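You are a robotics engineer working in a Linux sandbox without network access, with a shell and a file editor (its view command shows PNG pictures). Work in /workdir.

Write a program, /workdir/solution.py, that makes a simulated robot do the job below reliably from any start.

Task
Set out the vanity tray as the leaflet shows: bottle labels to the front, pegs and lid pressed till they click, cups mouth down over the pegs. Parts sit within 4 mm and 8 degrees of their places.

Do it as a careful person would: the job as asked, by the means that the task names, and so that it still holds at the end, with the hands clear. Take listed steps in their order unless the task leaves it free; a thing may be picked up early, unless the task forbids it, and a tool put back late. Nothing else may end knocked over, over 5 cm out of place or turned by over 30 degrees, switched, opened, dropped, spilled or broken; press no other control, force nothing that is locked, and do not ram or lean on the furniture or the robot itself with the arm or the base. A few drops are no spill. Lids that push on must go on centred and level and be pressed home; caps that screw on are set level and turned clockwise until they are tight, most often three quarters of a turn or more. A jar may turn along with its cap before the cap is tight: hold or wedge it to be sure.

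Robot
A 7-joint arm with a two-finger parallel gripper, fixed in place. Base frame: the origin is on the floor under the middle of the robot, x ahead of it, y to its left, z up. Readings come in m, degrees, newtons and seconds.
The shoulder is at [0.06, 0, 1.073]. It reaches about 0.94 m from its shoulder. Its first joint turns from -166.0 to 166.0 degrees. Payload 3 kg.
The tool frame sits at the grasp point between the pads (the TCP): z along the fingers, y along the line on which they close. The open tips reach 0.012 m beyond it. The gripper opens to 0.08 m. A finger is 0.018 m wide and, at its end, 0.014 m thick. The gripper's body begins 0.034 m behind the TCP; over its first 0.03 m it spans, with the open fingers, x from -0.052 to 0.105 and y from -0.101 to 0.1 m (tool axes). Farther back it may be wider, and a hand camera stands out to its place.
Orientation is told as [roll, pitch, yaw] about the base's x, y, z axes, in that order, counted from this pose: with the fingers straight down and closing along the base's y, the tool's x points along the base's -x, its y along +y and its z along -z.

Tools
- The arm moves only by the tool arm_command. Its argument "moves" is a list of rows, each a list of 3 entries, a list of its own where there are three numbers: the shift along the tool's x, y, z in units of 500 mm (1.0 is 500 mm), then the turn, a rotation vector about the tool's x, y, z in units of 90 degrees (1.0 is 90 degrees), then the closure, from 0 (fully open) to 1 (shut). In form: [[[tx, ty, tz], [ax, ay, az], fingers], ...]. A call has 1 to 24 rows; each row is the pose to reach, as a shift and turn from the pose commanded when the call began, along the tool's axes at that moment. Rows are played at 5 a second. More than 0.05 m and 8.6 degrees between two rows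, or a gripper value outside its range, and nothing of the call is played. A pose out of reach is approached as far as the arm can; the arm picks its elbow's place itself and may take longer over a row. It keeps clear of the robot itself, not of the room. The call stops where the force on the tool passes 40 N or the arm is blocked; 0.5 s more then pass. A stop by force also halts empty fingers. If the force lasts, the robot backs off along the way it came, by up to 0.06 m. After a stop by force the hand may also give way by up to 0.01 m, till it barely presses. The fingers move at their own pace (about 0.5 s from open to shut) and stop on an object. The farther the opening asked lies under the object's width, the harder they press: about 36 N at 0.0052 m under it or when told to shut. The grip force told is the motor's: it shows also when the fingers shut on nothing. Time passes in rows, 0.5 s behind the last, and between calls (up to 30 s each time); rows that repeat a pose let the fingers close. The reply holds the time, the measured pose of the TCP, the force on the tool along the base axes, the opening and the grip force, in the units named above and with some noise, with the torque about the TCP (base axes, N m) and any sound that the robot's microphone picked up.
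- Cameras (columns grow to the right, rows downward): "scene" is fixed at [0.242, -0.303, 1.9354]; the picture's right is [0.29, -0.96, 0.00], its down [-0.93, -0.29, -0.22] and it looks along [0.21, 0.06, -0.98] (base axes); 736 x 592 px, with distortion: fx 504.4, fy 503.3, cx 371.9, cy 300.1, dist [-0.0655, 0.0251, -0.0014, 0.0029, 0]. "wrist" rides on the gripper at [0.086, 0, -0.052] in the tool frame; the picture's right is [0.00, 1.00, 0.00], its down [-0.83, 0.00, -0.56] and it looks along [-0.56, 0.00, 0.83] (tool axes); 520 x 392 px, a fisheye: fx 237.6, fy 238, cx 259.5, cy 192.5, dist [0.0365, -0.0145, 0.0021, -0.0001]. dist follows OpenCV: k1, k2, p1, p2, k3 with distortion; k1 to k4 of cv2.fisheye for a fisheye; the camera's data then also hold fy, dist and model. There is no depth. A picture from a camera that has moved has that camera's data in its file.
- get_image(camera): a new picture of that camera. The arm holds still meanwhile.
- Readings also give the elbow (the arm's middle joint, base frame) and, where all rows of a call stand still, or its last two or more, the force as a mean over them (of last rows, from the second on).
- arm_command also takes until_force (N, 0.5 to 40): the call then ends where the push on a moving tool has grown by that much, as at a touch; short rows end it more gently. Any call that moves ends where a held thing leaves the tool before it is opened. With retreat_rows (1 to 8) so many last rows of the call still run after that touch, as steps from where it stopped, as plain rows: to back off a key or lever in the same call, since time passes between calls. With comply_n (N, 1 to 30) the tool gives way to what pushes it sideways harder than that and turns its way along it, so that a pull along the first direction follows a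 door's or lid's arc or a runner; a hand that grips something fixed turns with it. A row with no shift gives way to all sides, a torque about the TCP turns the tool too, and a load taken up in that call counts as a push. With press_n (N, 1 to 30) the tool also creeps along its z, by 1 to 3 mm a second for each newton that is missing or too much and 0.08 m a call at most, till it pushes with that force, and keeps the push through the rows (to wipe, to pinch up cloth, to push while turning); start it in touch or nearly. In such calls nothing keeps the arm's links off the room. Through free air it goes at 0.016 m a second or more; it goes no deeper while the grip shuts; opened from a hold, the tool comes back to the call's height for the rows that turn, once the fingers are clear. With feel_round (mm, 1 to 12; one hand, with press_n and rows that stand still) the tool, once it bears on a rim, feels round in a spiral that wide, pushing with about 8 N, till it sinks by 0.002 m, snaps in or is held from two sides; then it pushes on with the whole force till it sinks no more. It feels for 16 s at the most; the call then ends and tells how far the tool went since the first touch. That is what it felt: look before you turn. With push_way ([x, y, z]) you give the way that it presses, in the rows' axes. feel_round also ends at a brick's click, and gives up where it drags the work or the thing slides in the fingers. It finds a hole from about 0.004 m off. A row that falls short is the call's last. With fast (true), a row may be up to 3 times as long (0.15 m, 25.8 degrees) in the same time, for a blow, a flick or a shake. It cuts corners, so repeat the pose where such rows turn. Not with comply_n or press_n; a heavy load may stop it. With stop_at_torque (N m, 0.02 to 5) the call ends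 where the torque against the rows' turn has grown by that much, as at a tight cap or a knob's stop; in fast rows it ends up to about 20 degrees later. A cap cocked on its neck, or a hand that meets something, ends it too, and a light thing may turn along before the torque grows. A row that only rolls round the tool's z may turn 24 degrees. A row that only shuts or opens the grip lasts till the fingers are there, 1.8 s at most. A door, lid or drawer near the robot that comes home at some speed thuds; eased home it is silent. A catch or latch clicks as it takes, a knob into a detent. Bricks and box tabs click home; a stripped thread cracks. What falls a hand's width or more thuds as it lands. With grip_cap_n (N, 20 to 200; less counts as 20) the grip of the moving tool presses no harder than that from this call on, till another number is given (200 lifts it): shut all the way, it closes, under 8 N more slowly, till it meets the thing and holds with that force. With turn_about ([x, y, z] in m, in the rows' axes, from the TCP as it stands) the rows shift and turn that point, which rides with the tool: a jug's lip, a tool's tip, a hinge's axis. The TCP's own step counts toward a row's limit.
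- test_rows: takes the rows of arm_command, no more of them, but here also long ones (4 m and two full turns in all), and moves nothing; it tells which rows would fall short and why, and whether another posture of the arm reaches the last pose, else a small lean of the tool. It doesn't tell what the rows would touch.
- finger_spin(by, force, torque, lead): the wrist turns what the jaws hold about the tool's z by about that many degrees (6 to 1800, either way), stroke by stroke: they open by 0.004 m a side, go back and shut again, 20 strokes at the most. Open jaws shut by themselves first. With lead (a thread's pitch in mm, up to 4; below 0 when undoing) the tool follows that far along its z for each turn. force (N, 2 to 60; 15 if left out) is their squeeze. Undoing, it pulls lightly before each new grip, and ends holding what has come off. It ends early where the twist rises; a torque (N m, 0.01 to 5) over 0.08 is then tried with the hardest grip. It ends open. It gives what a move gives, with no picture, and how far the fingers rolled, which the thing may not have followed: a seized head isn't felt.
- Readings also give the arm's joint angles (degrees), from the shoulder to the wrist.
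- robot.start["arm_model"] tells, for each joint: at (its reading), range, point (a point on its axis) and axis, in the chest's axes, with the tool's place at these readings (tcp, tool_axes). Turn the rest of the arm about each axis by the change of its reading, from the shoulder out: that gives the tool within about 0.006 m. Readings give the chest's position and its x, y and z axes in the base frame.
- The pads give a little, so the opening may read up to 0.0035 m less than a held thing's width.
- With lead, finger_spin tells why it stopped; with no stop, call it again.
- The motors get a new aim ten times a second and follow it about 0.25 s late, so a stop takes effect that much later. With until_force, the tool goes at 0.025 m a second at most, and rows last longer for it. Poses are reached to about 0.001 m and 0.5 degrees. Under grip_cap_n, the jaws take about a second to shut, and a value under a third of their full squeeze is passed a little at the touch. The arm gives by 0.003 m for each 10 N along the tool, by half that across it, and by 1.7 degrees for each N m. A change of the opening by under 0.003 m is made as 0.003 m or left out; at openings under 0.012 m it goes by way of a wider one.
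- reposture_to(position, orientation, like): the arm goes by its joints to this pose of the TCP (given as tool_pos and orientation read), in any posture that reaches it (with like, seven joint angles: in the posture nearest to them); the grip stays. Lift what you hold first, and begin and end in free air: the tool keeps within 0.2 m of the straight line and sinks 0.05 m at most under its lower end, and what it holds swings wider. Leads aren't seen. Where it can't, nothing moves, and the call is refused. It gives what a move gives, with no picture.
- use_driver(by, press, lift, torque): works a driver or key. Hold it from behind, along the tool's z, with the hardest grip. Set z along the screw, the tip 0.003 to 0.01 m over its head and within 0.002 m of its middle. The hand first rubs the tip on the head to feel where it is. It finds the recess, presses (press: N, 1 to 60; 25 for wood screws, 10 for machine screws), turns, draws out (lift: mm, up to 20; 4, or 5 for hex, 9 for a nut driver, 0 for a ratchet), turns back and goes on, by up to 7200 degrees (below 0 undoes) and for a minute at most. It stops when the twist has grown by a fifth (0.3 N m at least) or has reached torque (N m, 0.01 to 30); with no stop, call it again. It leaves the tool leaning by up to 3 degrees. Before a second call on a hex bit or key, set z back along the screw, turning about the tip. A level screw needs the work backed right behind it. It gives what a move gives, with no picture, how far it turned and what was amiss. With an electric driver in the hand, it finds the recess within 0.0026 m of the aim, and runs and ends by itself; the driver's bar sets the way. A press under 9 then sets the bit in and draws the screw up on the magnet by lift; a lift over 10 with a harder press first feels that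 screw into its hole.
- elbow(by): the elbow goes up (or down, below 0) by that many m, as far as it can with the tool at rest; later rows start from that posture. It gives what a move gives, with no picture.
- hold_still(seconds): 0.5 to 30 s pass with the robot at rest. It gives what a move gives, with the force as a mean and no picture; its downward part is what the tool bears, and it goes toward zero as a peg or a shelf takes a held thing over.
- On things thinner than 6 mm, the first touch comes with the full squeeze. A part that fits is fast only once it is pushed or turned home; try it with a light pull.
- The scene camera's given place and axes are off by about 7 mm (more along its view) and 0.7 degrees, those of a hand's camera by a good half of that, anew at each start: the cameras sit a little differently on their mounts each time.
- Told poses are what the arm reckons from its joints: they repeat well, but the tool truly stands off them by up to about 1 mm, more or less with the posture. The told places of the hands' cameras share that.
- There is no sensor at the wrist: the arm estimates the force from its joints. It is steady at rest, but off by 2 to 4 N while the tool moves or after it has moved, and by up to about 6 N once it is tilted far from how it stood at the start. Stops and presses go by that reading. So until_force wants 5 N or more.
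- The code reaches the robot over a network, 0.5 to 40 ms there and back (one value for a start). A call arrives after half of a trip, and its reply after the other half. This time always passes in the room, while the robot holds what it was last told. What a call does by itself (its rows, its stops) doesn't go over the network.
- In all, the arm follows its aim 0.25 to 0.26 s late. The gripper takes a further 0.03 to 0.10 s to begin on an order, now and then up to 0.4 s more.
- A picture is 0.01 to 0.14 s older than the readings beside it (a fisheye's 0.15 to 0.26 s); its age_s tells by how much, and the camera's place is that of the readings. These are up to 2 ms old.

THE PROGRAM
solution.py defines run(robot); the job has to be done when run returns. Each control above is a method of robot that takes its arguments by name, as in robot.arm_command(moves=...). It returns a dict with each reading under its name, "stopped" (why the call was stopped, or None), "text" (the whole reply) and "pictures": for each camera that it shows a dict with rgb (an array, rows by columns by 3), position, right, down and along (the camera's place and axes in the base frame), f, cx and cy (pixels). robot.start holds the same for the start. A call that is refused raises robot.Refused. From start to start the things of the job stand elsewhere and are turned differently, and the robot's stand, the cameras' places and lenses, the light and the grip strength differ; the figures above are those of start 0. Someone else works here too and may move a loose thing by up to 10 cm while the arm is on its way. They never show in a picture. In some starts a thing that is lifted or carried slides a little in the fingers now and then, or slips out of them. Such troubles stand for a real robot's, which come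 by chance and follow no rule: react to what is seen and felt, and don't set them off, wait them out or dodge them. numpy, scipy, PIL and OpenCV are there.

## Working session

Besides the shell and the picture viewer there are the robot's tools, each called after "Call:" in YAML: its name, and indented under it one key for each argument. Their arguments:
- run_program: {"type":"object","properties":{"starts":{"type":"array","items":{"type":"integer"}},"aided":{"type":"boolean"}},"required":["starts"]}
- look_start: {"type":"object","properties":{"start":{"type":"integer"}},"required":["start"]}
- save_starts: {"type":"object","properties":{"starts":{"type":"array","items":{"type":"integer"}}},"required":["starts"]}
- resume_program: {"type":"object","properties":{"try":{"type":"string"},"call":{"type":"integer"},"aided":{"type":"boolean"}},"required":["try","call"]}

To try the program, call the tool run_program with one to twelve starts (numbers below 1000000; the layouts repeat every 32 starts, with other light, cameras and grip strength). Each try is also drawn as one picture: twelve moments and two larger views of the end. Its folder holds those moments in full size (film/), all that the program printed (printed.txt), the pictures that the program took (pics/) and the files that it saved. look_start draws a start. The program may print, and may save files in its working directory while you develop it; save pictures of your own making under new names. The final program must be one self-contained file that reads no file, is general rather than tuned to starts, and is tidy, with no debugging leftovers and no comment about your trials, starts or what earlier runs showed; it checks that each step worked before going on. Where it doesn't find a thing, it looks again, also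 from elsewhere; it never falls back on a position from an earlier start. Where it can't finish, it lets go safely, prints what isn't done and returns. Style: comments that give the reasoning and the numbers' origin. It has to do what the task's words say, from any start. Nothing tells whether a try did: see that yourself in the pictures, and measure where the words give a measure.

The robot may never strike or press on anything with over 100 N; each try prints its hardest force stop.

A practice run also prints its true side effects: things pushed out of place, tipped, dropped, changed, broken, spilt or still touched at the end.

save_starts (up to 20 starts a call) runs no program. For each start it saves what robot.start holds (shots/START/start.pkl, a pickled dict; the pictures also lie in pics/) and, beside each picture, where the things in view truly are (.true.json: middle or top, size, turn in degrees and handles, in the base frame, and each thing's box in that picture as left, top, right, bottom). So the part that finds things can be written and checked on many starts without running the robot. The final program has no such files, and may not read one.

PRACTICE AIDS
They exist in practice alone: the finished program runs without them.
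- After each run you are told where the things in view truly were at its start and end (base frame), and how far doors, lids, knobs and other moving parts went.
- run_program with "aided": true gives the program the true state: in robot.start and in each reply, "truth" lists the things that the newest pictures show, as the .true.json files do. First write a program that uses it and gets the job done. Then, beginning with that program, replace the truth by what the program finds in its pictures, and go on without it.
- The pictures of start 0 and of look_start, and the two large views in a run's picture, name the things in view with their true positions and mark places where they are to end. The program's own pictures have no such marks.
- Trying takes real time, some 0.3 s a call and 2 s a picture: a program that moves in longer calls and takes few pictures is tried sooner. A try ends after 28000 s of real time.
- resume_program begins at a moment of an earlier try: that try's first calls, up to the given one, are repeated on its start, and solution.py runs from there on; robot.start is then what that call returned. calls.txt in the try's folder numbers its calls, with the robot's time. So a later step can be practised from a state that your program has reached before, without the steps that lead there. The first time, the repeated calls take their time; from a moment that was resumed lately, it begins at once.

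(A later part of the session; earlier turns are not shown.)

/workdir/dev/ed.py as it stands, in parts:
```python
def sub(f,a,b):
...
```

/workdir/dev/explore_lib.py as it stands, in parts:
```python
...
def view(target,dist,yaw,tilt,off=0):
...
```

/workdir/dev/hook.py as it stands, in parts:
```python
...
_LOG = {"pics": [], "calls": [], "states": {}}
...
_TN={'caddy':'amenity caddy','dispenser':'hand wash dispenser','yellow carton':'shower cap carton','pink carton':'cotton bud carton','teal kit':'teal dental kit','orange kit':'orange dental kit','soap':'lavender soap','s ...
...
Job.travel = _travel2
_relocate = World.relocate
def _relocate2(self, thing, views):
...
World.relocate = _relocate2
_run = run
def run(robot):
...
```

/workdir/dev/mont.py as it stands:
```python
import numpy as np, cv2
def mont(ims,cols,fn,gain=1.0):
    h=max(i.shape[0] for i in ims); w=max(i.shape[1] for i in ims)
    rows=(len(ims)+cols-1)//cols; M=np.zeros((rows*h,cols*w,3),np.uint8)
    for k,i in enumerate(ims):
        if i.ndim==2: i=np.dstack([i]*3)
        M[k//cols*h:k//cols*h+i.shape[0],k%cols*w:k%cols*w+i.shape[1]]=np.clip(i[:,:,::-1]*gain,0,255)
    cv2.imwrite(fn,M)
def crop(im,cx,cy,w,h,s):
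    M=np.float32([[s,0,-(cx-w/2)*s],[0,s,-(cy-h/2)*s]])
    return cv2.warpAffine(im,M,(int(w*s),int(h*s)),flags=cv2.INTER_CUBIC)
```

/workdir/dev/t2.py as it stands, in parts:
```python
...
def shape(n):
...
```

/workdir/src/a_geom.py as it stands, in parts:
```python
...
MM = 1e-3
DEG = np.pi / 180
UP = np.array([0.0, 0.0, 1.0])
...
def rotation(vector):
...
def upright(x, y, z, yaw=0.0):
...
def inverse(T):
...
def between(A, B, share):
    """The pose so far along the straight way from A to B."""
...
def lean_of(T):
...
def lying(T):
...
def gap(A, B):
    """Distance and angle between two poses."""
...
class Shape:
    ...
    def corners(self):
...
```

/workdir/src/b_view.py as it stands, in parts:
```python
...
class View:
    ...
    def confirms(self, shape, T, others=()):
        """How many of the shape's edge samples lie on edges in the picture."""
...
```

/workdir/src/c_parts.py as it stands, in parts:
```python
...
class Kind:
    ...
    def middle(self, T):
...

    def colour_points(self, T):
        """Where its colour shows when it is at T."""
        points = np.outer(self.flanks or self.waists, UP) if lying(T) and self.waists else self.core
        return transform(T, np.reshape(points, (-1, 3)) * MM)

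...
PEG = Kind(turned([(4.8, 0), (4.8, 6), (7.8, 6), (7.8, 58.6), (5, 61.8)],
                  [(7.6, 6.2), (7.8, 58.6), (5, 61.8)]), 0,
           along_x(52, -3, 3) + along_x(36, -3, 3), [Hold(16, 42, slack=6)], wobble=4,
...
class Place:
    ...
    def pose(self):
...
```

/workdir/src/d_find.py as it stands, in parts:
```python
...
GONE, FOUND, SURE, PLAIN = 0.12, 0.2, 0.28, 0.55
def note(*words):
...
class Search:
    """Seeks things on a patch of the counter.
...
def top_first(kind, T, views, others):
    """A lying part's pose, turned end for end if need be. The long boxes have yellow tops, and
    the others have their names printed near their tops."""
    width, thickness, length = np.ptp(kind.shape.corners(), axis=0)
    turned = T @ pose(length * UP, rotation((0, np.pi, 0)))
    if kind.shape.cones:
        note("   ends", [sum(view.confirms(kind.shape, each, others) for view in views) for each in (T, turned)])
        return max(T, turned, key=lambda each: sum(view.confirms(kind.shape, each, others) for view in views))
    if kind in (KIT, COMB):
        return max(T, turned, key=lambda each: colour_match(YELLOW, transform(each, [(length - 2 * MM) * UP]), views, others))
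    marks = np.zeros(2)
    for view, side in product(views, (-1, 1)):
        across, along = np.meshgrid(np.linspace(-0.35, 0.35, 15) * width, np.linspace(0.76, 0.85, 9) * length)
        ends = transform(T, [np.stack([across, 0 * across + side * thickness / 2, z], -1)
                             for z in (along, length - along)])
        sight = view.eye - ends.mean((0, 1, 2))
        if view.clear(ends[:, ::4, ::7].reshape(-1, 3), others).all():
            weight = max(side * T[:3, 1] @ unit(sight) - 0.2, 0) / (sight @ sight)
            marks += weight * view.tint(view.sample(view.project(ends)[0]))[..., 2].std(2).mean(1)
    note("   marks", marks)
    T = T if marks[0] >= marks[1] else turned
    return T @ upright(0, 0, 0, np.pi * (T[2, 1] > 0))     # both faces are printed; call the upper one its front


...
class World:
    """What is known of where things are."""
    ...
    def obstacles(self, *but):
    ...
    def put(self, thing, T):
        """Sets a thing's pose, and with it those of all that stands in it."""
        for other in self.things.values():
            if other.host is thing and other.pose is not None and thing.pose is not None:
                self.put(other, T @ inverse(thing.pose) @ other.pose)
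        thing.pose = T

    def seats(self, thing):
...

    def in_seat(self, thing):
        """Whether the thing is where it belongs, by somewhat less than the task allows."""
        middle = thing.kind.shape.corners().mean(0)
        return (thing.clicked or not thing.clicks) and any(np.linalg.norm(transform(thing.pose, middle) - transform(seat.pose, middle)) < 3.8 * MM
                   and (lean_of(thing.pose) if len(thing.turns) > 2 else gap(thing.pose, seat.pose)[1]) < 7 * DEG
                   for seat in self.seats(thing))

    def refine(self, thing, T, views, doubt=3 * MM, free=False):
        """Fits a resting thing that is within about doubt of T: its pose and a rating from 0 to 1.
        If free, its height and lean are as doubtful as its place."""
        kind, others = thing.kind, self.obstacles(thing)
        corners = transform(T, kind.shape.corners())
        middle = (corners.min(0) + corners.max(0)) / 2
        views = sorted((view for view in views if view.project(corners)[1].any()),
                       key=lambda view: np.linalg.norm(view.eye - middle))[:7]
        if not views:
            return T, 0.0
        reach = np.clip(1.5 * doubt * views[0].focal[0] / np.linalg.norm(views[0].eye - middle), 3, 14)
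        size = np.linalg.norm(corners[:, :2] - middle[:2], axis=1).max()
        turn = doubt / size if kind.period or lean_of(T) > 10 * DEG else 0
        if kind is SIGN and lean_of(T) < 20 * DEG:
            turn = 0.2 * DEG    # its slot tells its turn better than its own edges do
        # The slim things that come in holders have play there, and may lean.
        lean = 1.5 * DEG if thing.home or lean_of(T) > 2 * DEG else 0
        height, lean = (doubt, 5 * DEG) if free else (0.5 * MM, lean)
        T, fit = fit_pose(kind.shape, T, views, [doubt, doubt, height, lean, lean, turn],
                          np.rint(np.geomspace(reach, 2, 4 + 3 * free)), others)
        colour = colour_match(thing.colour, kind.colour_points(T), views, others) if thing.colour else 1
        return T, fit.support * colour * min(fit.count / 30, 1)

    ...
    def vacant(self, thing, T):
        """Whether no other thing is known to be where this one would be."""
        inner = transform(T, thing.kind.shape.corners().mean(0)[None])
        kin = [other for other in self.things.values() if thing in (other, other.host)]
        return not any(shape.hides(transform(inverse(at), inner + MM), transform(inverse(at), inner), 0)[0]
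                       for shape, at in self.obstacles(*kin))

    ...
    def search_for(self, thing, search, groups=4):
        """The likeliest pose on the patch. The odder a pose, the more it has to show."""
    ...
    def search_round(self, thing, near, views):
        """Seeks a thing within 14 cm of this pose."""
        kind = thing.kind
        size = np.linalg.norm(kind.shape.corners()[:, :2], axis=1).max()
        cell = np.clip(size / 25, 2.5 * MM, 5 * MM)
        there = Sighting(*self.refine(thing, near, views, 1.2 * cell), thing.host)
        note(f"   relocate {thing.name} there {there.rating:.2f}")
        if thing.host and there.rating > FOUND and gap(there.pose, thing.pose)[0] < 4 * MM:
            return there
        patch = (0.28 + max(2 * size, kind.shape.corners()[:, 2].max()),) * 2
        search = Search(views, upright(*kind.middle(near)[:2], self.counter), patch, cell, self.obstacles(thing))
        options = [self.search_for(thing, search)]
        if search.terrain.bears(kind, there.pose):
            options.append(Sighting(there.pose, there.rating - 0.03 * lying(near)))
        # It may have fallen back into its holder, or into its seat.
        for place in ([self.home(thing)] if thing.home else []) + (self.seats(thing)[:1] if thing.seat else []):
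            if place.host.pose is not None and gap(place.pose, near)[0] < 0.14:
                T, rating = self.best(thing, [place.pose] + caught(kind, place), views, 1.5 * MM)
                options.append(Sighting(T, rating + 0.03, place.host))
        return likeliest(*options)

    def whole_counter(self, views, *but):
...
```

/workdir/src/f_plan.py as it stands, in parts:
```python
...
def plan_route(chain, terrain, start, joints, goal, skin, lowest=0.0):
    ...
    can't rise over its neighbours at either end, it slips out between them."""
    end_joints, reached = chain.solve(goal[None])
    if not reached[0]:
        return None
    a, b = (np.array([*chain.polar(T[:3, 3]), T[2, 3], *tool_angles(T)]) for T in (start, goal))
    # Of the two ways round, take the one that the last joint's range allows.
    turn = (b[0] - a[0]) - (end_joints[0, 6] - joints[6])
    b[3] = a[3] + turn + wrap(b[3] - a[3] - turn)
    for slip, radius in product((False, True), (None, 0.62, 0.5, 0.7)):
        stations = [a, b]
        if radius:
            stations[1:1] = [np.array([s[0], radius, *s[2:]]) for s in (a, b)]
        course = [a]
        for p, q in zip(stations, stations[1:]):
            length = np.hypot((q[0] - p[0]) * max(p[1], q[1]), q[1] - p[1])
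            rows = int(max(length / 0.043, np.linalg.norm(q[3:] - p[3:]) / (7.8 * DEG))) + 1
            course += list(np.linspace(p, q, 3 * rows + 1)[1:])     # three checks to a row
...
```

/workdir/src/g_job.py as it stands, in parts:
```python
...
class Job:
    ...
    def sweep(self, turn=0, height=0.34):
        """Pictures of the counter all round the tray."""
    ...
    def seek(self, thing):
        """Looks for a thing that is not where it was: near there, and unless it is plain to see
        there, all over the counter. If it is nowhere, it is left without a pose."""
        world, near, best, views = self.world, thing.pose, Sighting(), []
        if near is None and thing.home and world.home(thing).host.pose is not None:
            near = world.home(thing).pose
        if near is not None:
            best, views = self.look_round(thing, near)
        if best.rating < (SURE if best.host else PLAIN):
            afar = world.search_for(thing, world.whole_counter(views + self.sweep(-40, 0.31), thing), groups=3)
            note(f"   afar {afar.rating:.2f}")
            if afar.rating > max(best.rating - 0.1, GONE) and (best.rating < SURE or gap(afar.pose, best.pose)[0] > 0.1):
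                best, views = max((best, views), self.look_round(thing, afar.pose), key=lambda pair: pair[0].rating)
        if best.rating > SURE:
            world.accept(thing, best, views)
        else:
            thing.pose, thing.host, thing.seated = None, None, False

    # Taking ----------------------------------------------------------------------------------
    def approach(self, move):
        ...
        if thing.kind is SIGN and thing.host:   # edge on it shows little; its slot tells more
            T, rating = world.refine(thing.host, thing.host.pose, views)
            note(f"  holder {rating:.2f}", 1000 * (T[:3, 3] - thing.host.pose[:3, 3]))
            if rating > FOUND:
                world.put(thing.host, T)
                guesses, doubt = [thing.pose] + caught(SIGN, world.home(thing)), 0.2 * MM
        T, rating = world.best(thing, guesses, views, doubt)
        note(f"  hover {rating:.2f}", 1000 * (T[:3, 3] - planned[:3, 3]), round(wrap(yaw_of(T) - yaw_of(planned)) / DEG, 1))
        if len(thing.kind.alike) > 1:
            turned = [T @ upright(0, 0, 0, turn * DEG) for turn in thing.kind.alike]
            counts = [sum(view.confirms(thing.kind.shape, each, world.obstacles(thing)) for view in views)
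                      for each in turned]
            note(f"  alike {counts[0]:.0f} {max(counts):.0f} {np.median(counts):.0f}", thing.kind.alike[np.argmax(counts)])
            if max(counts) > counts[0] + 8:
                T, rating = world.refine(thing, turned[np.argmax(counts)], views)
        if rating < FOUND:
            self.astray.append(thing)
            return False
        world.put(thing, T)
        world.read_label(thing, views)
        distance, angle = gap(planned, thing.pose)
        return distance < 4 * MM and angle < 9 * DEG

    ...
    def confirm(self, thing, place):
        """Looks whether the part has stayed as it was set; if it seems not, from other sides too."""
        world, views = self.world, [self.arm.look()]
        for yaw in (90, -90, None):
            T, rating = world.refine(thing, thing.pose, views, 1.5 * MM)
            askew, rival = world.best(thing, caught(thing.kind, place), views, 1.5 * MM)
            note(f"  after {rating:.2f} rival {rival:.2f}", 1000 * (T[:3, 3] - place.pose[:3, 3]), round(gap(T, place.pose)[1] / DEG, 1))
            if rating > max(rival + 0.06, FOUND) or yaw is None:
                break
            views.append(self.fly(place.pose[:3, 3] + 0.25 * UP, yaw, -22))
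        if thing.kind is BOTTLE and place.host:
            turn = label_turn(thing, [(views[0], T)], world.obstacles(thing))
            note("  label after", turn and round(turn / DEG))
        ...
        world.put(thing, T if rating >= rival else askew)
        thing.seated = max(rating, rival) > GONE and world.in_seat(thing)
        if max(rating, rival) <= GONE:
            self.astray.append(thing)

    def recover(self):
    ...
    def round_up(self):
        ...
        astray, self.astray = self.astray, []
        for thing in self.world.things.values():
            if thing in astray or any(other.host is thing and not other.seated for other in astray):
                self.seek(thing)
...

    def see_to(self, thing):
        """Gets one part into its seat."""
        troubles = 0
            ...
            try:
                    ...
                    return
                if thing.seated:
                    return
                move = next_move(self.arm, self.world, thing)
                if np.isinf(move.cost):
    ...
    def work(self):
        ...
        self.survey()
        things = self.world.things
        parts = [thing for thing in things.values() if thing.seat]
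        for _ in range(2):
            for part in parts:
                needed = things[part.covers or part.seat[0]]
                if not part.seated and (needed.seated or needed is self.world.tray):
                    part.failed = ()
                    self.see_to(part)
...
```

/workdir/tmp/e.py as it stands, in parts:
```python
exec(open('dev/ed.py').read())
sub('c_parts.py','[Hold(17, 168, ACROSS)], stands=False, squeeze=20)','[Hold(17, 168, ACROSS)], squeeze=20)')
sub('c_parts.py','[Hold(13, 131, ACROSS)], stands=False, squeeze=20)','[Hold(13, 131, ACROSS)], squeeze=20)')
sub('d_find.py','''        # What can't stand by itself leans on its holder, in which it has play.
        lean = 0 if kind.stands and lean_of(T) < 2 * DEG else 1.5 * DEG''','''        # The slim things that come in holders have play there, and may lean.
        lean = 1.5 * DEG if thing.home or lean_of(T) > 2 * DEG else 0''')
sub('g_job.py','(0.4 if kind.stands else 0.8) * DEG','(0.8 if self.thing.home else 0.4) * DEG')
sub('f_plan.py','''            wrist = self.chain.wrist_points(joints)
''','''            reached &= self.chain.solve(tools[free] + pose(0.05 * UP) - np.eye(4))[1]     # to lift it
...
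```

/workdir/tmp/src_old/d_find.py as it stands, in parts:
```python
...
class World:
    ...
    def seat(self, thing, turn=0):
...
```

```bash
cd /workdir && cat src/a_geom.py src/b_view.py
```

```text
from dataclasses import dataclass
from functools import cache, cached_property
from itertools import product

import cv2
import numpy as np
from scipy.ndimage import gaussian_filter1d, grey_closing
from scipy.spatial import ConvexHull, Delaunay
from scipy.spatial.transform import Rotation

MM = 1e-3
DEG = np.pi / 180
UP = np.array([0.0, 0.0, 1.0])


# ----------------------------------------------------------------------------------------------
# Poses, as 4 x 4 matrices
# ----------------------------------------------------------------------------------------------

def pose(position=(0, 0, 0), axes=None):
    T = np.eye(4)
    T[:3, 3] = position
    if axes is not None:
        T[:3, :3] = axes
    return T


def rotation(vector):
    return cv2.Rodrigues(np.asarray(vector, float))[0]


def upright(x, y, z, yaw=0.0):
    return pose((x, y, z), rotation((0, 0, yaw)))


def inverse(T):
    return np.linalg.inv(T)


def transform(T, points):
    return np.asarray(points) @ T[:3, :3].T + T[:3, 3]


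def shifted(T, shift):
    return pose(T[:3, 3] + shift, T[:3, :3])


def stepped(step):
    """The pose that a shift and a rotation vector (six numbers) lead to."""
    return pose(step[:3], rotation(step[3:6]))


def nudged(T, step):
    """T after a small shift and turn in the base's axes, about its own origin."""
    return pose(T[:3, 3] + step[:3], rotation(step[3:6]) @ T[:3, :3])


def between(A, B, share):
    """The pose so far along the straight way from A to B."""
    turn = Rotation.from_matrix(A[:3, :3].T @ B[:3, :3]).as_rotvec()
    return pose(A[:3, 3] + share * (B[:3, 3] - A[:3, 3]), A[:3, :3] @ rotation(share * turn))


def yaw_of(T):
    return np.arctan2(T[1, 0] - T[0, 1], T[0, 0] + T[1, 1])


def lean_of(T):
    return np.arccos(np.clip(T[2, 2], -1, 1))


def lying(T):
    return lean_of(T) > 45 * DEG


def wrap(angle, period=2 * np.pi):
    return (angle + period / 2) % period - period / 2


def unit(vectors):
    return vectors / (np.linalg.norm(vectors, axis=-1, keepdims=True) + 1e-12)


def gap(A, B):
    """Distance and angle between two poses."""
    turn = Rotation.from_matrix(A[:3, :3].T @ B[:3, :3])
    return np.linalg.norm(A[:3, 3] - B[:3, 3]), turn.magnitude()


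# ----------------------------------------------------------------------------------------------
# Shapes: convex solids (what hides and what collides) and edges (what a picture shows)
# ----------------------------------------------------------------------------------------------

def circle(radius, z, x=0.0, y=0.0, sides=32):
    angle = np.arange(sides) * 2 * np.pi / sides
    return np.stack([x + radius * np.cos(angle), y + radius * np.sin(angle), np.full(sides, z)], 1)


def rectangle(length, width, z, x=0.0, y=0.0):
    signs = np.array([[-1, -1, 0], [1, -1, 0], [1, 1, 0], [-1, 1, 0]])
    return signs * [length / 2, width / 2, 0] + [x, y, z]


class Shape:
    """A thing's form. It is built in millimetres and kept in metres, with z up from its foot."""

    def __init__(self):
        self.solids = []                # (corners, face planes) of each convex piece ...
        self.pockets = []               # ... and of each one that is cut out of them
        self.points = np.zeros((0, 3))  # samples on its fixed edges ...
        self.tangents = np.zeros((0, 3))
        self.hollow = np.zeros(0, bool)  # ... and whether they rim a hollow, which looks darker
        self.cones = []                 # round walls, whose outline depends on the viewpoint

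    def solid(self, *rings, cut=False):
        corners = np.vstack(rings) * MM
        planes = np.unique(ConvexHull(corners).equations.round(6), axis=0)
        (self.pockets if cut else self.solids).append((corners, planes))
        return self

    def _edge(self, points, tangents, hollow):
        self.points = np.vstack([self.points, points * MM])
        self.tangents = np.vstack([self.tangents, unit(tangents)])
        self.hollow = np.append(self.hollow, np.full(len(points), hollow))
        return self

    def line(self, a, b, hollow=False, spare=2.5, spacing=3.0):
        """A straight edge. Its ends are spared, since corners are rounded and blurred."""
        a, b = np.array(a, float), np.array(b, float)
        length = np.linalg.norm(b - a)
        if length <= 2 * spare:
            return self
        along = np.linspace(spare, length - spare, int(np.clip(length / spacing, 2, 30)))
        return self._edge(a + np.outer(along / length, b - a), np.tile(b - a, (len(along), 1)), hollow)

    def outline(self, corners, **style):
        for a, b in zip(corners, np.roll(corners, -1, 0)):
            self.line(a, b, **style)
        return self

    def ring(self, radius, z, x=0.0, y=0.0, hollow=False):
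        points = circle(radius, z, x, y, int(np.clip(2.2 * radius, 16, 56)))
        return self._edge(points, np.cross(UP, points - [x, y, z]), hollow)

    def box(self, length, width, height, foot=0.0, spare=2.5):
        low, high = rectangle(length, width, foot), rectangle(length, width, height)
        for a, b in zip(low, high):
            self.line(a, b, spare=spare)
        return self.solid(low, high).outline(low, spare=spare).outline(high, spare=spare)

    def lathe(self, profile, rings=()):
        """A turned body through the given (radius, height) pairs; rings are its visible creases."""
        for (r0, z0), (r1, z1) in zip(profile, profile[1:]):
            if z1 > z0:
                self.solid(circle(r0, z0, sides=20), circle(r1, z1, sides=20))
                if z1 - z0 > 6:
                    self.cones.append(np.array([r0, z0, r1, z1]) * MM)
        for radius, z in rings:
            self.ring(radius, z)
        return self

    def edges(self, eye):
        """Edge samples (points, tangents, hollow) as seen from eye, all in the shape's own frame."""
        points, tangents = [self.points], [self.tangents]
        bearing, reach = np.arctan2(eye[1], eye[0]), np.hypot(eye[0], eye[1])
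        for r0, z0, r1, z1 in self.cones:
            # Sight lines graze a cone where cos(angle) = its radius at eye level / the eye's reach.
            level = r0 + (r1 - r0) * (eye[2] - z0) / (z1 - z0)
            if abs(level) < 0.95 * reach:
                share = np.linspace(0.08, 0.92, int(np.clip((z1 - z0) / (3 * MM), 3, 24)))[:, None]
                for angle in bearing + np.arccos(level / reach) * np.array([-1, 1]):
                    out = np.array([np.cos(angle), np.sin(angle), 0])
                    a, b = r0 * out + z0 * UP, r1 * out + z1 * UP
                    points.append(a + share * (b - a))
                    tangents.append(np.tile(unit(b - a), (len(share), 1)))
        points = np.vstack(points)
        return points, np.vstack(tangents), np.pad(self.hollow, (0, len(points) - len(self.hollow)))

    def entry(self, starts, ends, grow):
        """The share of each segment at which it enters the shape, grown by so much (else inf)."""
        starts = np.broadcast_to(starts, ends.shape)
        span = ends - starts
        way = unit(span)

        def crossings(pieces, grow):
            for corners, planes in pieces:
                middle = corners.mean(0)
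                size = np.linalg.norm(corners - middle, axis=1).max() + abs(grow)
                to_middle = middle - starts
                passing = (to_middle ** 2).sum(1) - (to_middle * way).sum(1) ** 2
                near = np.flatnonzero(passing < size ** 2)
                if len(near):
                    rate = span[near] @ planes[:, :3].T
                    room = grow - planes[:, 3] - starts[near] @ planes[:, :3].T
                    cut = room / np.where(rate == 0, 1e-12, rate)
                    enter = np.maximum(np.where(rate < 0, cut, 0).max(1), 0)
                    yield near, enter, np.minimum(np.where(rate >= 0, cut, 1).min(1), 1)

        first = np.full(len(ends), np.inf)
        for near, enter, leave in crossings(self.solids, grow):
            first[near] = np.minimum(first[near], np.where(enter < leave, enter, np.inf))
        for near, enter, leave in crossings(self.pockets, -grow):
            within = (enter <= first[near]) & (first[near] < leave)
            first[near[within]] = np.where(leave < 1, leave, np.inf)[within]
        return first

    def hides(self, eye, points, grow):
        return np.isfinite(self.entry(eye, points, grow))

    def corners(self):
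        return np.vstack([corners for corners, _ in self.solids])

    @cache
    def skin(self, spacing):
        """Points all over the surface, about so far apart."""
        points = []
        for corners, _ in self.solids:
            for a, b, c in corners[ConvexHull(corners).simplices]:
                n = int(max(np.linalg.norm([a - b, b - c, c - a], axis=1)) / spacing) + 1
                i, j = np.array([(i, j) for i in range(n + 1) for j in range(n + 1 - i)]).T / n
                points.append(a + np.outer(i, b - a) + np.outer(j, c - a))
        points = np.vstack([self.corners()] + points)
        return points[np.unique(np.round(points / spacing), axis=0, return_index=True)[1]]


# ----------------------------------------------------------------------------------------------
# Pictures, and fitting shapes to their edges
# ----------------------------------------------------------------------------------------------

class View:
    """One picture of the hand's camera, with the poses that the tool and the camera had."""

    def __init__(self, picture, tool, mount, opening):
        self.rgb = picture["rgb"].astype(np.float32)
        self.smooth = cv2.GaussianBlur(self.rgb, (0, 0), 0.6)
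        self.tool, self.camera = tool, tool @ mount
        self.own = [(PALM, tool), (finger_shape(opening), tool)]    # what of the hand is in the way
        self.focal = np.array([picture["f"], picture.get("fy", picture["f"])])
        self.centre = np.array([picture["cx"], picture["cy"]])
        self.lens = picture["dist"]
        # The brightest fifth of any picture of the work is the white counter.
        some = self.smooth[::4, ::4].reshape(-1, 3)
        self.white = np.median(some[some.sum(1) >= np.percentile(some.sum(1), 80)], 0)

    @property
    def eye(self):
        return self.camera[:3, 3]

    def pixels(self, local):
        """Pixels of points given in the camera's frame, and whether they are in the picture."""
        x, y, z = local[..., 0], local[..., 1], local[..., 2]
        off_axis = np.sqrt(x * x + y * y) + 1e-9
        angle = np.arctan2(off_axis, z)
        k, a2 = self.lens, angle * angle
        scale = angle * (1 + a2 * (k[0] + a2 * (k[1] + a2 * (k[2] + a2 * k[3])))) / off_axis
        u, v = x * scale * self.focal[0] + self.centre[0], y * scale * self.focal[1] + self.centre[1]
        rows, columns = self.rgb.shape[:2]
        # The fisheye's picture is a disc that goes black a little beyond 59 degrees.
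        inside = (u > 3) & (v > 3) & (u < columns - 4) & (v < rows - 4) & (angle < 59 * DEG)
        return np.stack([u, v], -1), inside

    def project(self, points):
        return self.pixels(transform(inverse(self.camera), points))

    def sample(self, pixels, image=None, method=cv2.INTER_LINEAR):
        image = self.smooth if image is None else image
        if pixels.size == 0:
            return np.zeros(pixels.shape[:-1] + image.shape[2:], np.float32)
        grid = pixels.reshape(len(pixels), -1, 2).astype(np.float32)
        values = cv2.remap(image, grid, None, method, borderMode=cv2.BORDER_REPLICATE)
        return values.reshape(pixels.shape[:-1] + image.shape[2:])

    def tint(self, rgb):
        """Redness, blueness and log(brightness), all against the counter: free of cast and light."""
        level = (np.maximum(rgb, 0) + 6) / (self.white + 6)     # 6 damps the grain in the dark
        top = level.max(-1, keepdims=True)
        return np.concatenate([(level[..., ::2] - level[..., 1:2]) / top, np.log(top)], -1)

    def clear(self, points, others=()):
        """Which points are in the picture with neither the robot nor the other things before them."""
        seen = self.project(points)[1]
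        for shape, T, grow in [(s, T, 2 * MM) for s, T in self.own] + [(s, T, MM) for s, T in others]:
            back, index = inverse(T), np.flatnonzero(seen)
            seen[index] = ~shape.hides(transform(back, self.eye), transform(back, points[index]), grow)
        return seen

    def visible_edges(self, shape, T, others=()):
        """The shape's edge samples that show: own points, pixels, normals in the picture, hollow."""
        eye = transform(inverse(T), self.eye)
        points, tangents, hollow = shape.edges(eye)
        keep = ~shape.hides(eye, points, -0.4 * MM)
        keep[keep] = self.clear(transform(T, points[keep]), others)
        points, tangents, hollow = points[keep], tangents[keep], hollow[keep]
        pixels = self.project(transform(T, points))[0]
        along = unit(self.project(transform(T, points + 0.5 * MM * tangents))[0] - pixels)
        # Rims run anticlockwise seen from above, so this normal points out of the hollow.
        return points, pixels, along[:, ::-1] * [-1, 1], hollow

    def steps(self, pixels, normals, hollow, reach):
        """Seeks a step in colour within reach of each pixel, along its normal: (offset, strength).

        Strength runs from 0 (no more than grain) to 1 (a clear edge)."""
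        across = np.arange(-reach - 1, reach + 1.01, 0.5)
        along = normals[:, ::-1] * [1, -1]
        grid = (pixels[:, None, None] + across[:, None, None] * normals[:, None, None]
                + np.array([-1.5, 0, 1.5])[:, None] * along[:, None, None])
        profile = self.sample(grid, method=cv2.INTER_CUBIC).mean(2)
        slope = profile[:, 2:] - profile[:, :-2]
        size = np.where(hollow[:, None], slope.mean(2), np.sqrt((slope ** 2).mean(2)))
        before, middle, after = size[:, :-2], size[:, 1:-1], size[:, 2:]
        places = across[2:-2]
        merit = np.sqrt(np.maximum(middle, 0)) * np.exp(-0.5 * (places / reach) ** 2)
        merit *= (middle >= before) & (middle > after)
        best = (np.arange(len(pixels)), merit.argmax(1))
        bend = np.minimum(before[best] - 2 * middle[best] + after[best], -1e-6)
        offset = places[best[1]] + np.clip(0.25 * (before[best] - after[best]) / bend, -0.25, 0.25)
        # The grain makes slopes of up to about 1.5 grey levels a pixel.
        strength = np.clip((middle[best] - 1.5) / 4, 0, 1) * (merit[best] > 0)
        return offset, strength

    def confirms(self, shape, T, others=()):
        """How many of the shape's edge samples lie on edges in the picture."""
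        _, pixels, normals, hollow = self.visible_edges(shape, T, others)
        offset, strength = self.steps(pixels, normals, hollow, 2)
        return strength[np.abs(offset) < 1].sum()


@dataclass
class Fit:
    step: np.ndarray      # the numbers that were sought
    spread: np.ndarray    # their standard deviations
    support: float        # the share of the visible edges that the pictures confirm
    count: int            # the number of visible edge samples


def fit_edges(shape, placing, sigma, reaches, others=()):
    """Finds the numbers that lay the shape's edges on those in the pictures.

    placing(numbers) gives a (view, camera pose, shape pose) for each picture; sigma tells how far
    each number may be from zero; reaches are the search widths in pixels, one for each round."""
    sigma = np.array(sigma, float)
    free = np.flatnonzero(sigma > 0)
    step = np.zeros(len(sigma))
    for reach in reaches:
        matches, strengths = [], []
        for view, camera, T in placing(step):
            # Seen from a camera that has moved, the shape is as if it had moved the other way.
            points, pixels, normals, hollow = view.visible_edges(
                shape, view.camera @ inverse(camera) @ T, others)
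            offset, strength = view.steps(pixels, normals, hollow, reach)
            matches.append((points, normals, (pixels * normals).sum(1) + offset))
            strengths.append(strength)
        strength = np.concatenate(strengths)

        def misses(numbers):
            return np.concatenate([
                (view.pixels(transform(inverse(camera) @ T, points))[0] * normals).sum(1) - found
                for (view, camera, T), (points, normals, found) in zip(placing(numbers), matches)])

        miss = misses(step)
        probes = np.diag(0.01 * sigma)[free]
        jacobian = np.stack([(misses(step + probe) - miss) / 0.01 for probe in probes], 1)
        change = np.zeros(len(free))
        for width in np.geomspace(0.6 * reach, max(0.2 * reach, 0.45), 6):
            weight = strength / (1 + ((miss + jacobian @ change) / width) ** 2) ** 2
            # Neighbouring samples err alike, so each counts as if it were 1 pixel uncertain.
            normal = jacobian.T @ (jacobian * weight[:, None]) + np.eye(len(free))
            change = -np.linalg.solve(normal, jacobian.T @ (weight * miss) + step[free] / sigma[free])
        step[free] += change * sigma[free]
    spread = np.zeros(len(sigma))
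    spread[free] = np.sqrt(np.diag(np.linalg.inv(normal))) * sigma[free]
    agree = strength * (np.abs(miss + jacobian @ change) < 0.8)
    return Fit(step, spread, agree.sum() / max(len(agree), 1), len(agree))


def fit_pose(shape, T, views, sigma, reaches, others=()):
    """Refines the pose of a shape at rest; sigma is for shifts and turns in the base's axes."""
    def placing(step):
        moved = nudged(T, step)
        return [(view, view.camera, moved) for view in views]

    fit = fit_edges(shape, placing, sigma, reaches, others)
    return nudged(T, fit.step), fit
```

```bash
cd /workdir && cat src/e_arm.py; cat dev/build.sh dev/strip.py dev/only.py dev/drop.py dev/story.py; ls runs | tail -20; ls bak
```

```text
# ----------------------------------------------------------------------------------------------
# The arm
# ----------------------------------------------------------------------------------------------

FINGERS_DOWN = np.diag([-1.0, 1.0, -1.0])   # the tool's axes at orientation [0, 0, 0]
FULL_OPENING = 0.08
# The open pads' black faces on the camera's side, as measured: the middle of their tips, and their span.
PAD_TIPS, PAD_SPAN = np.array([9, 0, 8.35]) * MM, 97.4 * MM
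STRETCHED = 27 * DEG    # joint 4 where upper arm and forearm are in line
SWIVEL = 0.25           # the elbow's readiness to swing aside, which it must near a straight wrist


class Trouble(Exception):
    """A step did not go as planned; whoever asked for it looks again and tries anew."""


def tool_axes(yaw, tilt=0.0, roll=0.0):
    """Fingers down, then tilted so that the hand leans to its camera's side, then turned by yaw."""
    return Rotation.from_euler("xyz", [roll, -tilt, yaw]).as_matrix() @ FINGERS_DOWN


def tool_angles(T):
    roll, pitch, yaw = Rotation.from_matrix(T[:3, :3] @ FINGERS_DOWN).as_euler("xyz")
    return np.array([yaw, -pitch, roll])


def finger_shape(opening):
    """Both fingers in the tool frame: pads with straight backs, on links that slant outwards."""
    shape, half = Shape(), opening / MM / 2
    for side in (-1, 1):
        def section(inner, outer, z, width=18.0):
            return rectangle(width, outer - inner, z, y=side * (half + (inner + outer) / 2))
        shape.solid(section(0, 14, 12), section(0, 15, -7))
        shape.solid(section(0, 15, -7), section(12, 26, -22, 21))
        shape.solid(section(12, 26, -22, 21), section(12, 26, -34, 21))
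    return shape


def hand_shape(spare=0.0):
    """The hand without its fingers in the tool frame, larger by spare (mm) on all sides."""
    def section(x0, x1, width, z):
        return rectangle(x1 - x0 + 2 * spare, width + 2 * spare, z + spare, x=(x0 + x1) / 2)
    shape = Shape()
    shape.solid(section(-21, 21, 204, -34), section(-32, 32, 204, -100))    # body
    shape.solid(section(-52, 0, 36, -45), section(-52, 0, 36, -100))        # box on its back
    shape.solid(section(66, 108, 36, -38), section(66, 108, 36, -90))       # camera
    shape.solid(section(20, 80, 24, -62), section(20, 80, 24, -100))        # its bracket
    shape.solid(section(-45, 45, 200, -100), section(-45, 45, 200, -150))   # flange, grip, cable
    return shape.solid(circle(46 + spare, -150, sides=12), circle(46 + spare, -290, sides=12))


# What of the hand its own camera sees: the underside of the body.
PALM = Shape().solid(rectangle(46, 204, -34), rectangle(50, 204, -60))


def place_by_pads(views):
    """The camera's place in the tool frame, from how the wide open pads look to it."""
    def end_of_black(start, way):
        line = (start + np.outer(np.arange(0, 12, 0.05), way)) * MM
        grey = np.median([view.sample(view.project(transform(view.tool, line))[0]).mean(1) for view in views], 0)
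        return line[gaussian_filter1d(grey, 8, order=1).argmax()]

    left, right = (end_of_black((9, 43 * side, 0), (0, side, 0))[1] for side in (-1, 1))
    tip = np.mean([end_of_black((9, 45 * side, 3), (0, 0, 1))[2] for side in (-1, 1)])
    eye = transform(inverse(views[0].tool), views[0].eye)
    return PAD_TIPS + (eye - (PAD_TIPS[0], (left + right) / 2, tip)) * PAD_SPAN / (right - left)


class Chain:
    """The arm's kinematics, for many poses at once, with the elbow up (joint 3 near zero)."""

    def __init__(self, start):
        model, chest = start["arm_model"], np.array(start["chest position"])
        self.at = np.radians(model["at"])
        self.low, self.high = np.radians(model["range"]).T
        self.points = np.array(model["point"]) + chest
        self.axes = unit(np.array(model["axis"], float))
        self.tool = pose(np.array(model["tcp"]) + chest, np.array(model["tool_axes"]).T)
        self.shoulder = self.points[1]

    def forward(self, joints):
        """Tool positions and axes, and a point on each joint's axis with its direction."""
        R, t = np.tile(np.eye(3), (len(joints), 1, 1)), np.zeros((len(joints), 3))
        points, axes = [], []
        for point, axis, angle in zip(self.points, self.axes, (joints - self.at).T):
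            points.append(R @ point + t)
            axes.append(R @ axis)
            R = R @ Rotation.from_rotvec(np.outer(angle, axis)).as_matrix()
            t = points[-1] - R @ point
        return R @ self.tool[:3, 3] + t, R @ self.tool[:3, :3], np.stack(points, 1), np.stack(axes, 1)

    def polar(self, positions):
        x, y = (positions[..., i] - self.shoulder[i] for i in (0, 1))
        return np.arctan2(y, x), np.hypot(x, y)

    def solve(self, tools, spare=True):
        """Joint angles for these tool poses, and which of them are reached, with room to spare."""
        bearing = self.polar(tools[:, :3, 3])[0]
        joints = np.tile(np.radians([0, 20, 0, 110, 0, 50, 0.0]), (len(tools), 1))
        joints[:, 0] = bearing
        joints[:, 6] = bearing - np.arctan2(-tools[:, 0, 1], tools[:, 1, 1])
        miss, busy = np.zeros(len(tools)), np.arange(len(tools))
        for _ in range(40):
            position, R, points, axes = self.forward(joints[busy])
            turn = Rotation.from_matrix(tools[busy, :3, :3] @ R.transpose(0, 2, 1)).as_rotvec()
            error = np.hstack([tools[busy, :3, 3] - position, 0.3 * turn])
            miss[busy] = np.linalg.norm(error, axis=1)
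            J = np.concatenate([np.cross(axes, position[:, None] - points), 0.3 * axes], 2)
            J[:, 2] *= SWIVEL
            damped = J.transpose(0, 2, 1) @ J + (2e-5 + 0.01 * miss[busy, None, None]) * np.eye(6)
            step = (J @ np.linalg.solve(damped, error[..., None]))[..., 0]
            step[:, 2] *= SWIVEL
            joints[busy] += step / np.maximum(1, np.abs(step).max(1) / 0.4)[:, None]
            joints[busy, 3] = joints[busy, 3].clip(STRETCHED + 3 * DEG, None)
            busy = busy[miss[busy] > 0.3 * MM]
            if not len(busy):
                break
        middle = (self.low + self.high) / 2
        joints = middle + wrap(joints - middle)
        room = np.minimum(joints - self.low, self.high - joints)
        return joints, (miss < 0.5 * MM) & (room.min(1) > spare * 4 * DEG) & (room[:, 6] > spare * 10 * DEG)

    def wrist_points(self, joints):
        """Points on the underside of the wrist housing and the forearm, taken as a row of balls."""
        _, _, points, axes = self.forward(joints)
        ball = np.vstack([circle(np.cos(a), -np.sin(a), sides=n)
                          for a, n in ((0, 12), (0.6, 10), (1.1, 6), (np.pi / 2, 1))])
        # How far back along the forearm, how far to its side, and the radius (m).
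        balls = [(0, -0.01, 0.054), (0, 0.04, 0.056), (0, 0.085, 0.056), (0.06, 0.09, 0.045),
                 (0.13, 0.07, 0.045), (0.2, 0.02, 0.06), (0.27, 0, 0.062)]
        return np.concatenate([(points[:, 5] - back * axes[:, 4] + side * axes[:, 5])[:, None]
                               + radius * ball for back, side, radius in balls], 1)


class Arm:
    """Moves the tool through poses given in the base frame, and takes the hand's pictures."""

    def __init__(self, robot):
        self.robot = robot
        self.chain = Chain(robot.start)
        self.state = robot.start
        self.opening = self.width       # what the fingers are asked for with the next rows
        self.aimed = self.tool          # the commanded pose, from which the next rows count
        self.clicked = False
        told = robot.start["pictures"]["wrist"]
        axes = Rotation.from_matrix(np.transpose([told["right"], told["down"], told["along"]]))
        self.mount = inverse(self.tool) @ pose(told["position"], axes.as_matrix())

    @property
    def tool(self):
        roll, pitch, yaw = np.radians(self.state["orientation"])
        return pose(self.state["tool_pos"], tool_axes(yaw, -pitch, roll))

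    @property
    def joints(self):
        return np.radians(self.state["joint angles"])

    @property
    def width(self):
        return self.state["width"]

    @property
    def alarmed(self):
        """Whether the last call ended because the fingers felt nothing between them any more."""
        return "left the tool" in (self.state["stopped"] or "")

    def look(self):
        # The camera's told pose and the tool's disagree by a millimetre or two. It is the tool
        # that has to get somewhere, so the camera's pose is reckoned from the tool's.
        picture = self.robot.get_image(camera="wrist")["pictures"]["wrist"]
        return View(picture, self.tool, self.mount, self.width)

    def raised(self, height):
        return shifted(self.aimed, height * UP)

    def command(self, poses, **options):
        """Plays one row for each pose; tells whether it got to the last one unstopped."""
        closure = float(np.clip(1 - self.opening / FULL_OPENING, 0, 1))
        steps = [inverse(self.aimed) @ T for T in poses]
        self.state = self.robot.arm_command(moves=[
            [(T[:3, 3] / 0.5).tolist(), (Rotation.from_matrix(T[:3, :3]).as_rotvec() / (90 * DEG)).tolist(), closure]
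            for T in steps], **options)
        self.clicked |= any(sound in str(self.state.get("heard")) for sound in ("snap", "click"))
        stop, tool = self.state["stopped"] or "", self.tool
        # No reading tells the commanded pose, and the joints stick, so that the measured one strays
        # from it by some tenths of a millimetre. It is reckoned from both: the longer the move,
        # the less the rows are to be trusted.
        reckoned, trust = poses[-1], 0.75 - np.linalg.norm(steps[-1][:3, 3]) / 0.2
        if "on the row's line" in stop:
            line = [between(A, B, share) for A, B in zip([self.aimed] + poses, poses) for share in np.linspace(0, 1, 9)]
            reckoned = min(line, key=lambda T: np.linalg.norm(T[:3, 3] - tool[:3, 3]))
        elif stop or gap(tool, reckoned)[0] > 2 * MM:
            trust = 0
        self.aimed = between(tool, reckoned, max(trust, 0))
        distance, angle = gap(tool, poses[-1])
        return not stop and distance < 8 * MM and angle < 3 * DEG

    def follow(self, poses, stride=0.045, **options):
        """Goes straight from pose to pose; tells whether it got to the last one unstopped."""
        path = []
        for A, B in zip([self.aimed] + poses, poses):
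            distance, angle = gap(A, B)
            count = int(max(distance / stride, angle / (8.1 * DEG))) + 1
            path += [between(A, B, share) for share in np.arange(1, count + 1) / count]
        path.append(path[-1])   # a still row, so that the next picture, which is old, shows no motion
        return all(self.command(path[first:first + 24], **options) for first in range(0, len(path), 24))

    def set_opening(self, opening, **options):
        self.opening = opening
        self.command([self.aimed] * 2, **options)

    def feel_round(self, force, spiral):
        """Feels round on a rim for the hole, and then presses straight down."""
        self.command([self.aimed] * 24, press_n=force, feel_round=spiral, push_way=(-self.aimed[2, :3]).tolist())

    def rest(self, seconds):
        self.state = self.robot.hold_still(seconds=seconds)

    def tidy_posture(self):
        """Goes back to the posture that the plans assume, since the wrist's housing swings with
        the elbow. With joint steps of 30 degrees, the tool strays by about 8 mm on the way."""
        for _ in range(3):
            joints, reached = self.chain.solve(self.tool[None])
            drift = joints[0] - self.joints
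            swing = np.linalg.norm(self.chain.wrist_points(joints) - self.chain.wrist_points(self.joints[None]), axis=2)
            if not reached[0] or swing.max() < 0.02:
                return
            like = self.joints + drift / max(np.abs(drift).max() / (30 * DEG), 1)
            try:
                self.state = self.robot.reposture_to(position=self.state["tool_pos"], like=np.degrees(like).tolist(),
                                                     orientation=self.state["orientation"])
            except self.robot.Refused:
                return      # the posture that it has reaches this pose as well
            self.aimed = self.tool
#!/bin/bash
cd /workdir; cat src/[a-z]_*.py > solution.py
if [ "$1" != final ]; then cat dev/hook.py >> solution.py; else python3 dev/strip.py; fi
python3 -c "import ast;ast.parse(open('solution.py').read())"
import re
s=open('/workdir/solution.py').read()
s=s.replace('def note(*words):\n    print(*words)\n\n\n','')
s=re.sub(r'(?m)^ *(if .*: )?note\(.*\n','',s)
s=re.sub(r'(?m)^.*# dev$\n','',s)
assert 'note(' not in s and '_n()' not in s
open('/workdir/solution.py','w').write(s)
import sys
s=open('/workdir/solution.py').read()
open('/workdir/solution.py','w').write(s.replace('_ONLY = []','_ONLY = %r'%sys.argv[1:]))
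import sys
s=open('/workdir/solution.py').read()
open('/workdir/solution.py','w').write(s.replace('_DROP = []','_DROP = %r'%sys.argv[1:]))
# one line for each part: what happened to it
import sys,re
for d in sys.argv[1:]:
    if d.startswith('-'): continue
    print('==',d); line=''; 
    for l in open('/workdir/runs/'+d+'/notes.txt'):
        l=l.rstrip(); m=re.match(r'(\w[\w ]*?) (seat|ASIDE) cost (\S+) w (\S+) \[ *(\S+) +(\S+?) *\] call (\d+)',l)
        if m: line+=' | %s %s c%.0f @%s'%(m[1],m[2],float(m[3]),m[7]); continue
        if l.startswith('TROUBLE'): line+=' DROP' if 'slipped' in l and drop else ' !!'+l[8:50]; drop=False
        elif 'DROPPED' in l: drop=True
        elif l.startswith('   TRUTH'):
            m=re.search(r'tilt (\d+).*err (.*) lean (\d+)',l); e=[abs(float(x)) for x in re.findall(r'-?[\d.]+',m[2])]
            if not e or max(e)<60 or 'cup' not in l: line+=' (t%s/%s e%s)'%(m[1],m[3],'%.0f'%max(e) if e else '-')
        elif l.startswith('   relocate') and 'there' not in l:
            m=re.match(r'   relocate (.*?) (-?\d\.\d\d) .* (\d+)$',l); line+=' <%s %s l%s>'%(m[1][:9],m[2],m[3])
        elif l.startswith('  lowered'): line+=' v'
        elif l.startswith('found'): line+=' '+l
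        elif 'HEARD' in l and 'snap' not in l: line+=' '+l.split()[1]
        elif 'STOPPED' in l and 'left the tool' not in l: line+=' STOP['+l[30:62]+']'
        elif l.startswith('calib'): drop=False
    parts=line.split(' | '); out=[]; last=None
    for p in parts:
        n=re.match(r'(.*?) (seat|ASIDE)',p); n=n and n[1]
        if n==last and n: out[-1]+=';'+p[len(n):]
        else: out.append(p)
        last=n
    for o in out:
        if o.strip() and ('-a' in sys.argv or not re.fullmatch(r'[\w ]+ seat c\d+ @\d+( DROP( thud)?( <[^>]* l0>)( \(t0/0 e[012]\))*; seat c\d+ @\d+)?(; seat c\d+ @\d+)* v',o.replace(' thud',''))): print(o[:900])
    print(open('/workdir/runs/'+d+'/printed.txt').read().strip().split('\n')[-1])
023_start33
023_start6
024_start12
024_start13
024_start14
024_start15
025_start16
025_start17
026_start2
026_start3
026_start7
026_start9
027_start35
028_start10
028_start11
029_start18
029_start39
030_start19
030_start20
030_start21
final_029.py
src_024b
src_025b
src_030
```

```bash
cd /workdir && cat > /tmp/e1.py <<'EOF'
exec(open('dev/ed.py').read())
# ends of lying round parts are checked again from close by
sub('c_parts.py', """    def colour_points(self, T):""", """    def end_for_end(self, T):
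        return T @ pose(self.shape.corners()[:, 2].max() * UP, rotation((0, np.pi, 0)))

    def doubles(self, T):
        \"\"\"T, and the poses that look nearly the same from afar.\"\"\"
        if lying(T) and self.shape.cones:
            return [T, self.end_for_end(T)]
        return [T @ upright(0, 0, 0, turn * DEG) for turn in self.alike]

    def colour_points(self, T):""")
sub('d_find.py', """    turned = T @ pose(length * UP, rotation((0, np.pi, 0)))
""", """    turned = kind.end_for_end(T)
""")
between('g_job.py', """        if len(thing.kind.alike) > 1:""", """        if rating < FOUND:
            self.astray""", """        doubles = thing.kind.doubles(T)
        counts = [sum(view.confirms(thing.kind.shape, each, world.obstacles(thing)) for view in views) for each in doubles]
        if len(doubles) > 1: note(f"  alike {counts[0]:.0f} {max(counts):.0f} {np.median(counts):.0f}", np.argmax(counts))
        if max(counts) > counts[0] + 8:
            T, rating = world.refine(thing, doubles[np.argmax(counts)], views)
""")
sub('g_job.py', """        if rating < FOUND:
            self.astray.append(thing)
            return False
        world.put(thing, T)
""", """        if rating >= FOUND:
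            world.put(thing, T)
        elif thing not in self.cleared or rating < GONE:
            self.astray.append(thing)
            return False
""")
sub('a_geom.py', "if z1 - z0 > 6:", "if z1 - z0 >= 6:")
sub('c_parts.py', "[(7.6, 6.2), (7.8, 58.6), (5, 61.8)]), 0,", "[(4.6, 0.1), (7.6, 6.2), (7.8, 58.6), (5, 61.8)]), 0,")
# nearest detour first
sub('f_plan.py', """    for slip, radius in product((False, True), (None, 0.62, 0.5, 0.7)):""",
"""    radii = sorted((0.62, 0.5, 0.7), key=lambda radius: abs(radius - a[1]) + abs(radius - b[1]))
    for slip, radius in product((False, True), [None] + radii):""")
# lost things
between('d_find.py', """    def in_seat(self, thing):""", """    def refine(self""", '''    def ready_for(self, thing):
        """Whether what the part goes into, or over, is in place."""
        needed = self.things[thing.covers or thing.seat[0]]
        return needed is self.tray or needed.seated

    def check_seat(self, thing):
        """Notes whether the part is where it belongs, by somewhat less than the task allows."""
        def sits_in(seat):
            turn = lean_of(thing.pose) if len(thing.turns) > 2 else gap(thing.pose, seat.pose)[1]
            return np.linalg.norm(thing.kind.middle(thing.pose) - thing.kind.middle(seat.pose)) < 3.8 * MM and turn < 7 * DEG

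        thing.seated = (bool(thing.seat) and self.ready_for(thing) and (thing.clicked or not thing.clicks)
                        and any(map(sits_in, self.seats(thing))))
        if thing.seated:
            thing.host = self.things[thing.seat[0]]

    def contents(self, thing):
        return [other for other in self.things.values() if other.host is thing]

    def forget(self, thing):
        thing.pose = None
        for each in [thing] + self.contents(thing):
            each.host, each.seated = None, False

''')
sub('d_find.py', """        for other in self.things.values():
            if other.host is thing and other.pose is not None and thing.pose is not None:
                self.put(other, T @ inverse(thing.pose) @ other.pose)
""", """        for other in self.contents(thing):
            self.put(other, T @ inverse(thing.pose) @ other.pose)
""")
sub('d_find.py', """        kin = [other for other in self.things.values() if thing in (other, other.host)]
""", "")
sub('d_find.py', "for shape, at in self.obstacles(*kin))", "for shape, at in self.obstacles(thing, *self.contents(thing)))")
sub('d_find.py', """        search = Search(views, upright(*kind.middle(near)[:2], self.counter), patch, cell, self.obstacles(thing))
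""", """        others = self.obstacles(thing, *self.contents(thing))
        search = Search(views, upright(*kind.middle(near)[:2], self.counter), patch, cell, others)
""")
sub('g_job.py', "world.whole_counter(views + self.sweep(-40, 0.31), thing), groups=3)", "search, groups=3)")
sub('g_job.py', "            afar = world.search_for(", "            search = world.whole_counter(views + self.sweep(-40, 0.31), thing, *world.contents(thing))\n            afar = world.search_for(")
sub('g_job.py', """            thing.pose, thing.host, thing.seated = None, None, False
""", """            world.forget(thing)
""")
sub('g_job.py', """        thing.seated = max(rating, rival) > GONE and world.in_seat(thing)
        if max(rating, rival) <= GONE:
            self.astray.append(thing)
""", """        if max(rating, rival) > GONE:
            world.check_seat(thing)
        else:
            self.astray.append(thing)
""")
between('g_job.py', """        for thing in self.world.things.values():
            if thing in astray""", """    def see_to""", """        astray += [thing.host for thing in astray if not thing.seated and thing.host is not self.world.tray]
        for thing in self.world.things.values():
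            if thing in astray:
                self.seek(thing)
                if thing.pose is not None:
                    self.cleared.append(thing)
                    self.world.check_seat(thing)

""")
sub('g_job.py', """                if thing.seated:
                    return
""", """                if thing.seated or not self.world.ready_for(thing):
                    return
""")
sub('g_job.py', """        things = self.world.things
        parts = [thing for thing in things.values() if thing.seat]
""", """        parts = [thing for thing in self.world.things.values() if thing.seat]
""")
sub('g_job.py', """                needed = things[part.covers or part.seat[0]]
                if not part.seated and (needed.seated or needed is self.world.tray):
""", """                if not part.seated and self.world.ready_for(part):
""")
between('../dev/hook.py', "_relocate = World.relocate", "_run = run", """_seek = Job.seek
def _seek2(self, thing):
    _seek(self, thing)
    found = thing.pose is not None
    for t in _LOG["pics"][-1].get("truth") or []:
        if t["name"] == _TN.get(thing.name) and "centre" in t: note("   TRUTH", thing.name, t["centre"], "tilt", t["tilt"], "yaw", t["yaw"], t["foot_top_z"], "err", 1000 * (thing.kind.middle(thing.pose) - t["centre"]) if found else None, "lean", round(lean_of(thing.pose) / DEG) if found else 0)
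Job.seek = _seek2
""")
EOF
python3 /tmp/e1.py && grep -n "in_seat" src/*.py dev/hook.py; dev/build.sh; cat dev/t13.py | head -40; ls runs/*/log.pkl | wc -l
```

```text
exec(open('/workdir/dev/common.py').read())
for n in map(int,sys.argv[1:]):
    L,V=load_run(SURVEYS[n],0,14); tr=truth_of(L); t0=time.time()
    N=[]; note=lambda *w:N.append(w)
    W=World(); W.tray.pose=L['tray']; W.counter=L['counter']; W.take_stock(V)
    bad=[]
    for th in W.things.values():
        if th.pose is None: bad.append(th.name+' MISSING'); continue
        e=truth_err(th,tr)
        if e and (np.linalg.norm(e[0][:2])>3.5 or abs(e[1])>5 or th.name=='conditioner') and 'peg' not in th.name: bad.append('%s %.0fmm %.0fdeg %.1f'%(th.name,np.linalg.norm(e[0][:2]),e[1],getattr(th,'lead',0)))
    print(n,'%.0fs'%(time.time()-t0),bad,'low:',[(w[1],float('%.2f'%w[2])) for w in N if w[0]=='found'])
    pickle.dump(({k:t.pose for k,t in W.things.items()},W.counter,L['start']),open(f'tmp/world{n}.pkl','wb'))
49
```

```bash
cd /workdir && grep -n "SURVEYS" dev/common.py | head -3; (time python3 dev/t13.py 0 1 2 3 4 5) 2>&1 | tail -12
```

```text
73:SURVEYS={int(d.split('start')[1]):d for d in sorted(glob.glob('/workdir/runs/00[78]_start*'))}
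0 28s ['conditioner 2mm -170deg 0.0', 'body lotion 2mm -9deg 0.0'] low: []
1 29s ['conditioner 2mm 122deg 0.0', 'body lotion 1mm -9deg 0.0'] low: [('leaflet', 0.29)]
2 27s ['conditioner 1mm 178deg 0.0', 'body lotion 1mm -5deg 0.0'] low: []
3 28s ['conditioner 1mm -31deg 0.0', 'shower gel 0mm 12deg 0.0'] low: [('dispenser', 0.27)]
4 28s ['conditioner 1mm 75deg 0.0', 'shower gel 1mm 7deg 0.0'] low: []
5 29s ['conditioner 1mm -107deg 0.0'] low: []

real	2m50.279s
user	2m48.503s
sys	0m3.502s
```

```bash
cd /workdir && dev/build.sh && python3 dev/only.py dispenser shampoo conditioner "shower gel" "body lotion" sign && python3 dev/drop.py dispenser shampoo conditioner "shower gel" sign && grep -n "^_ONLY\|^_DROP " solution.py
```

```text
2340:_ONLY = ['dispenser', 'shampoo', 'conditioner', 'shower gel', 'body lotion', 'sign']
2341:_DROP = ['dispenser', 'shampoo', 'conditioner', 'shower gel', 'sign']
```

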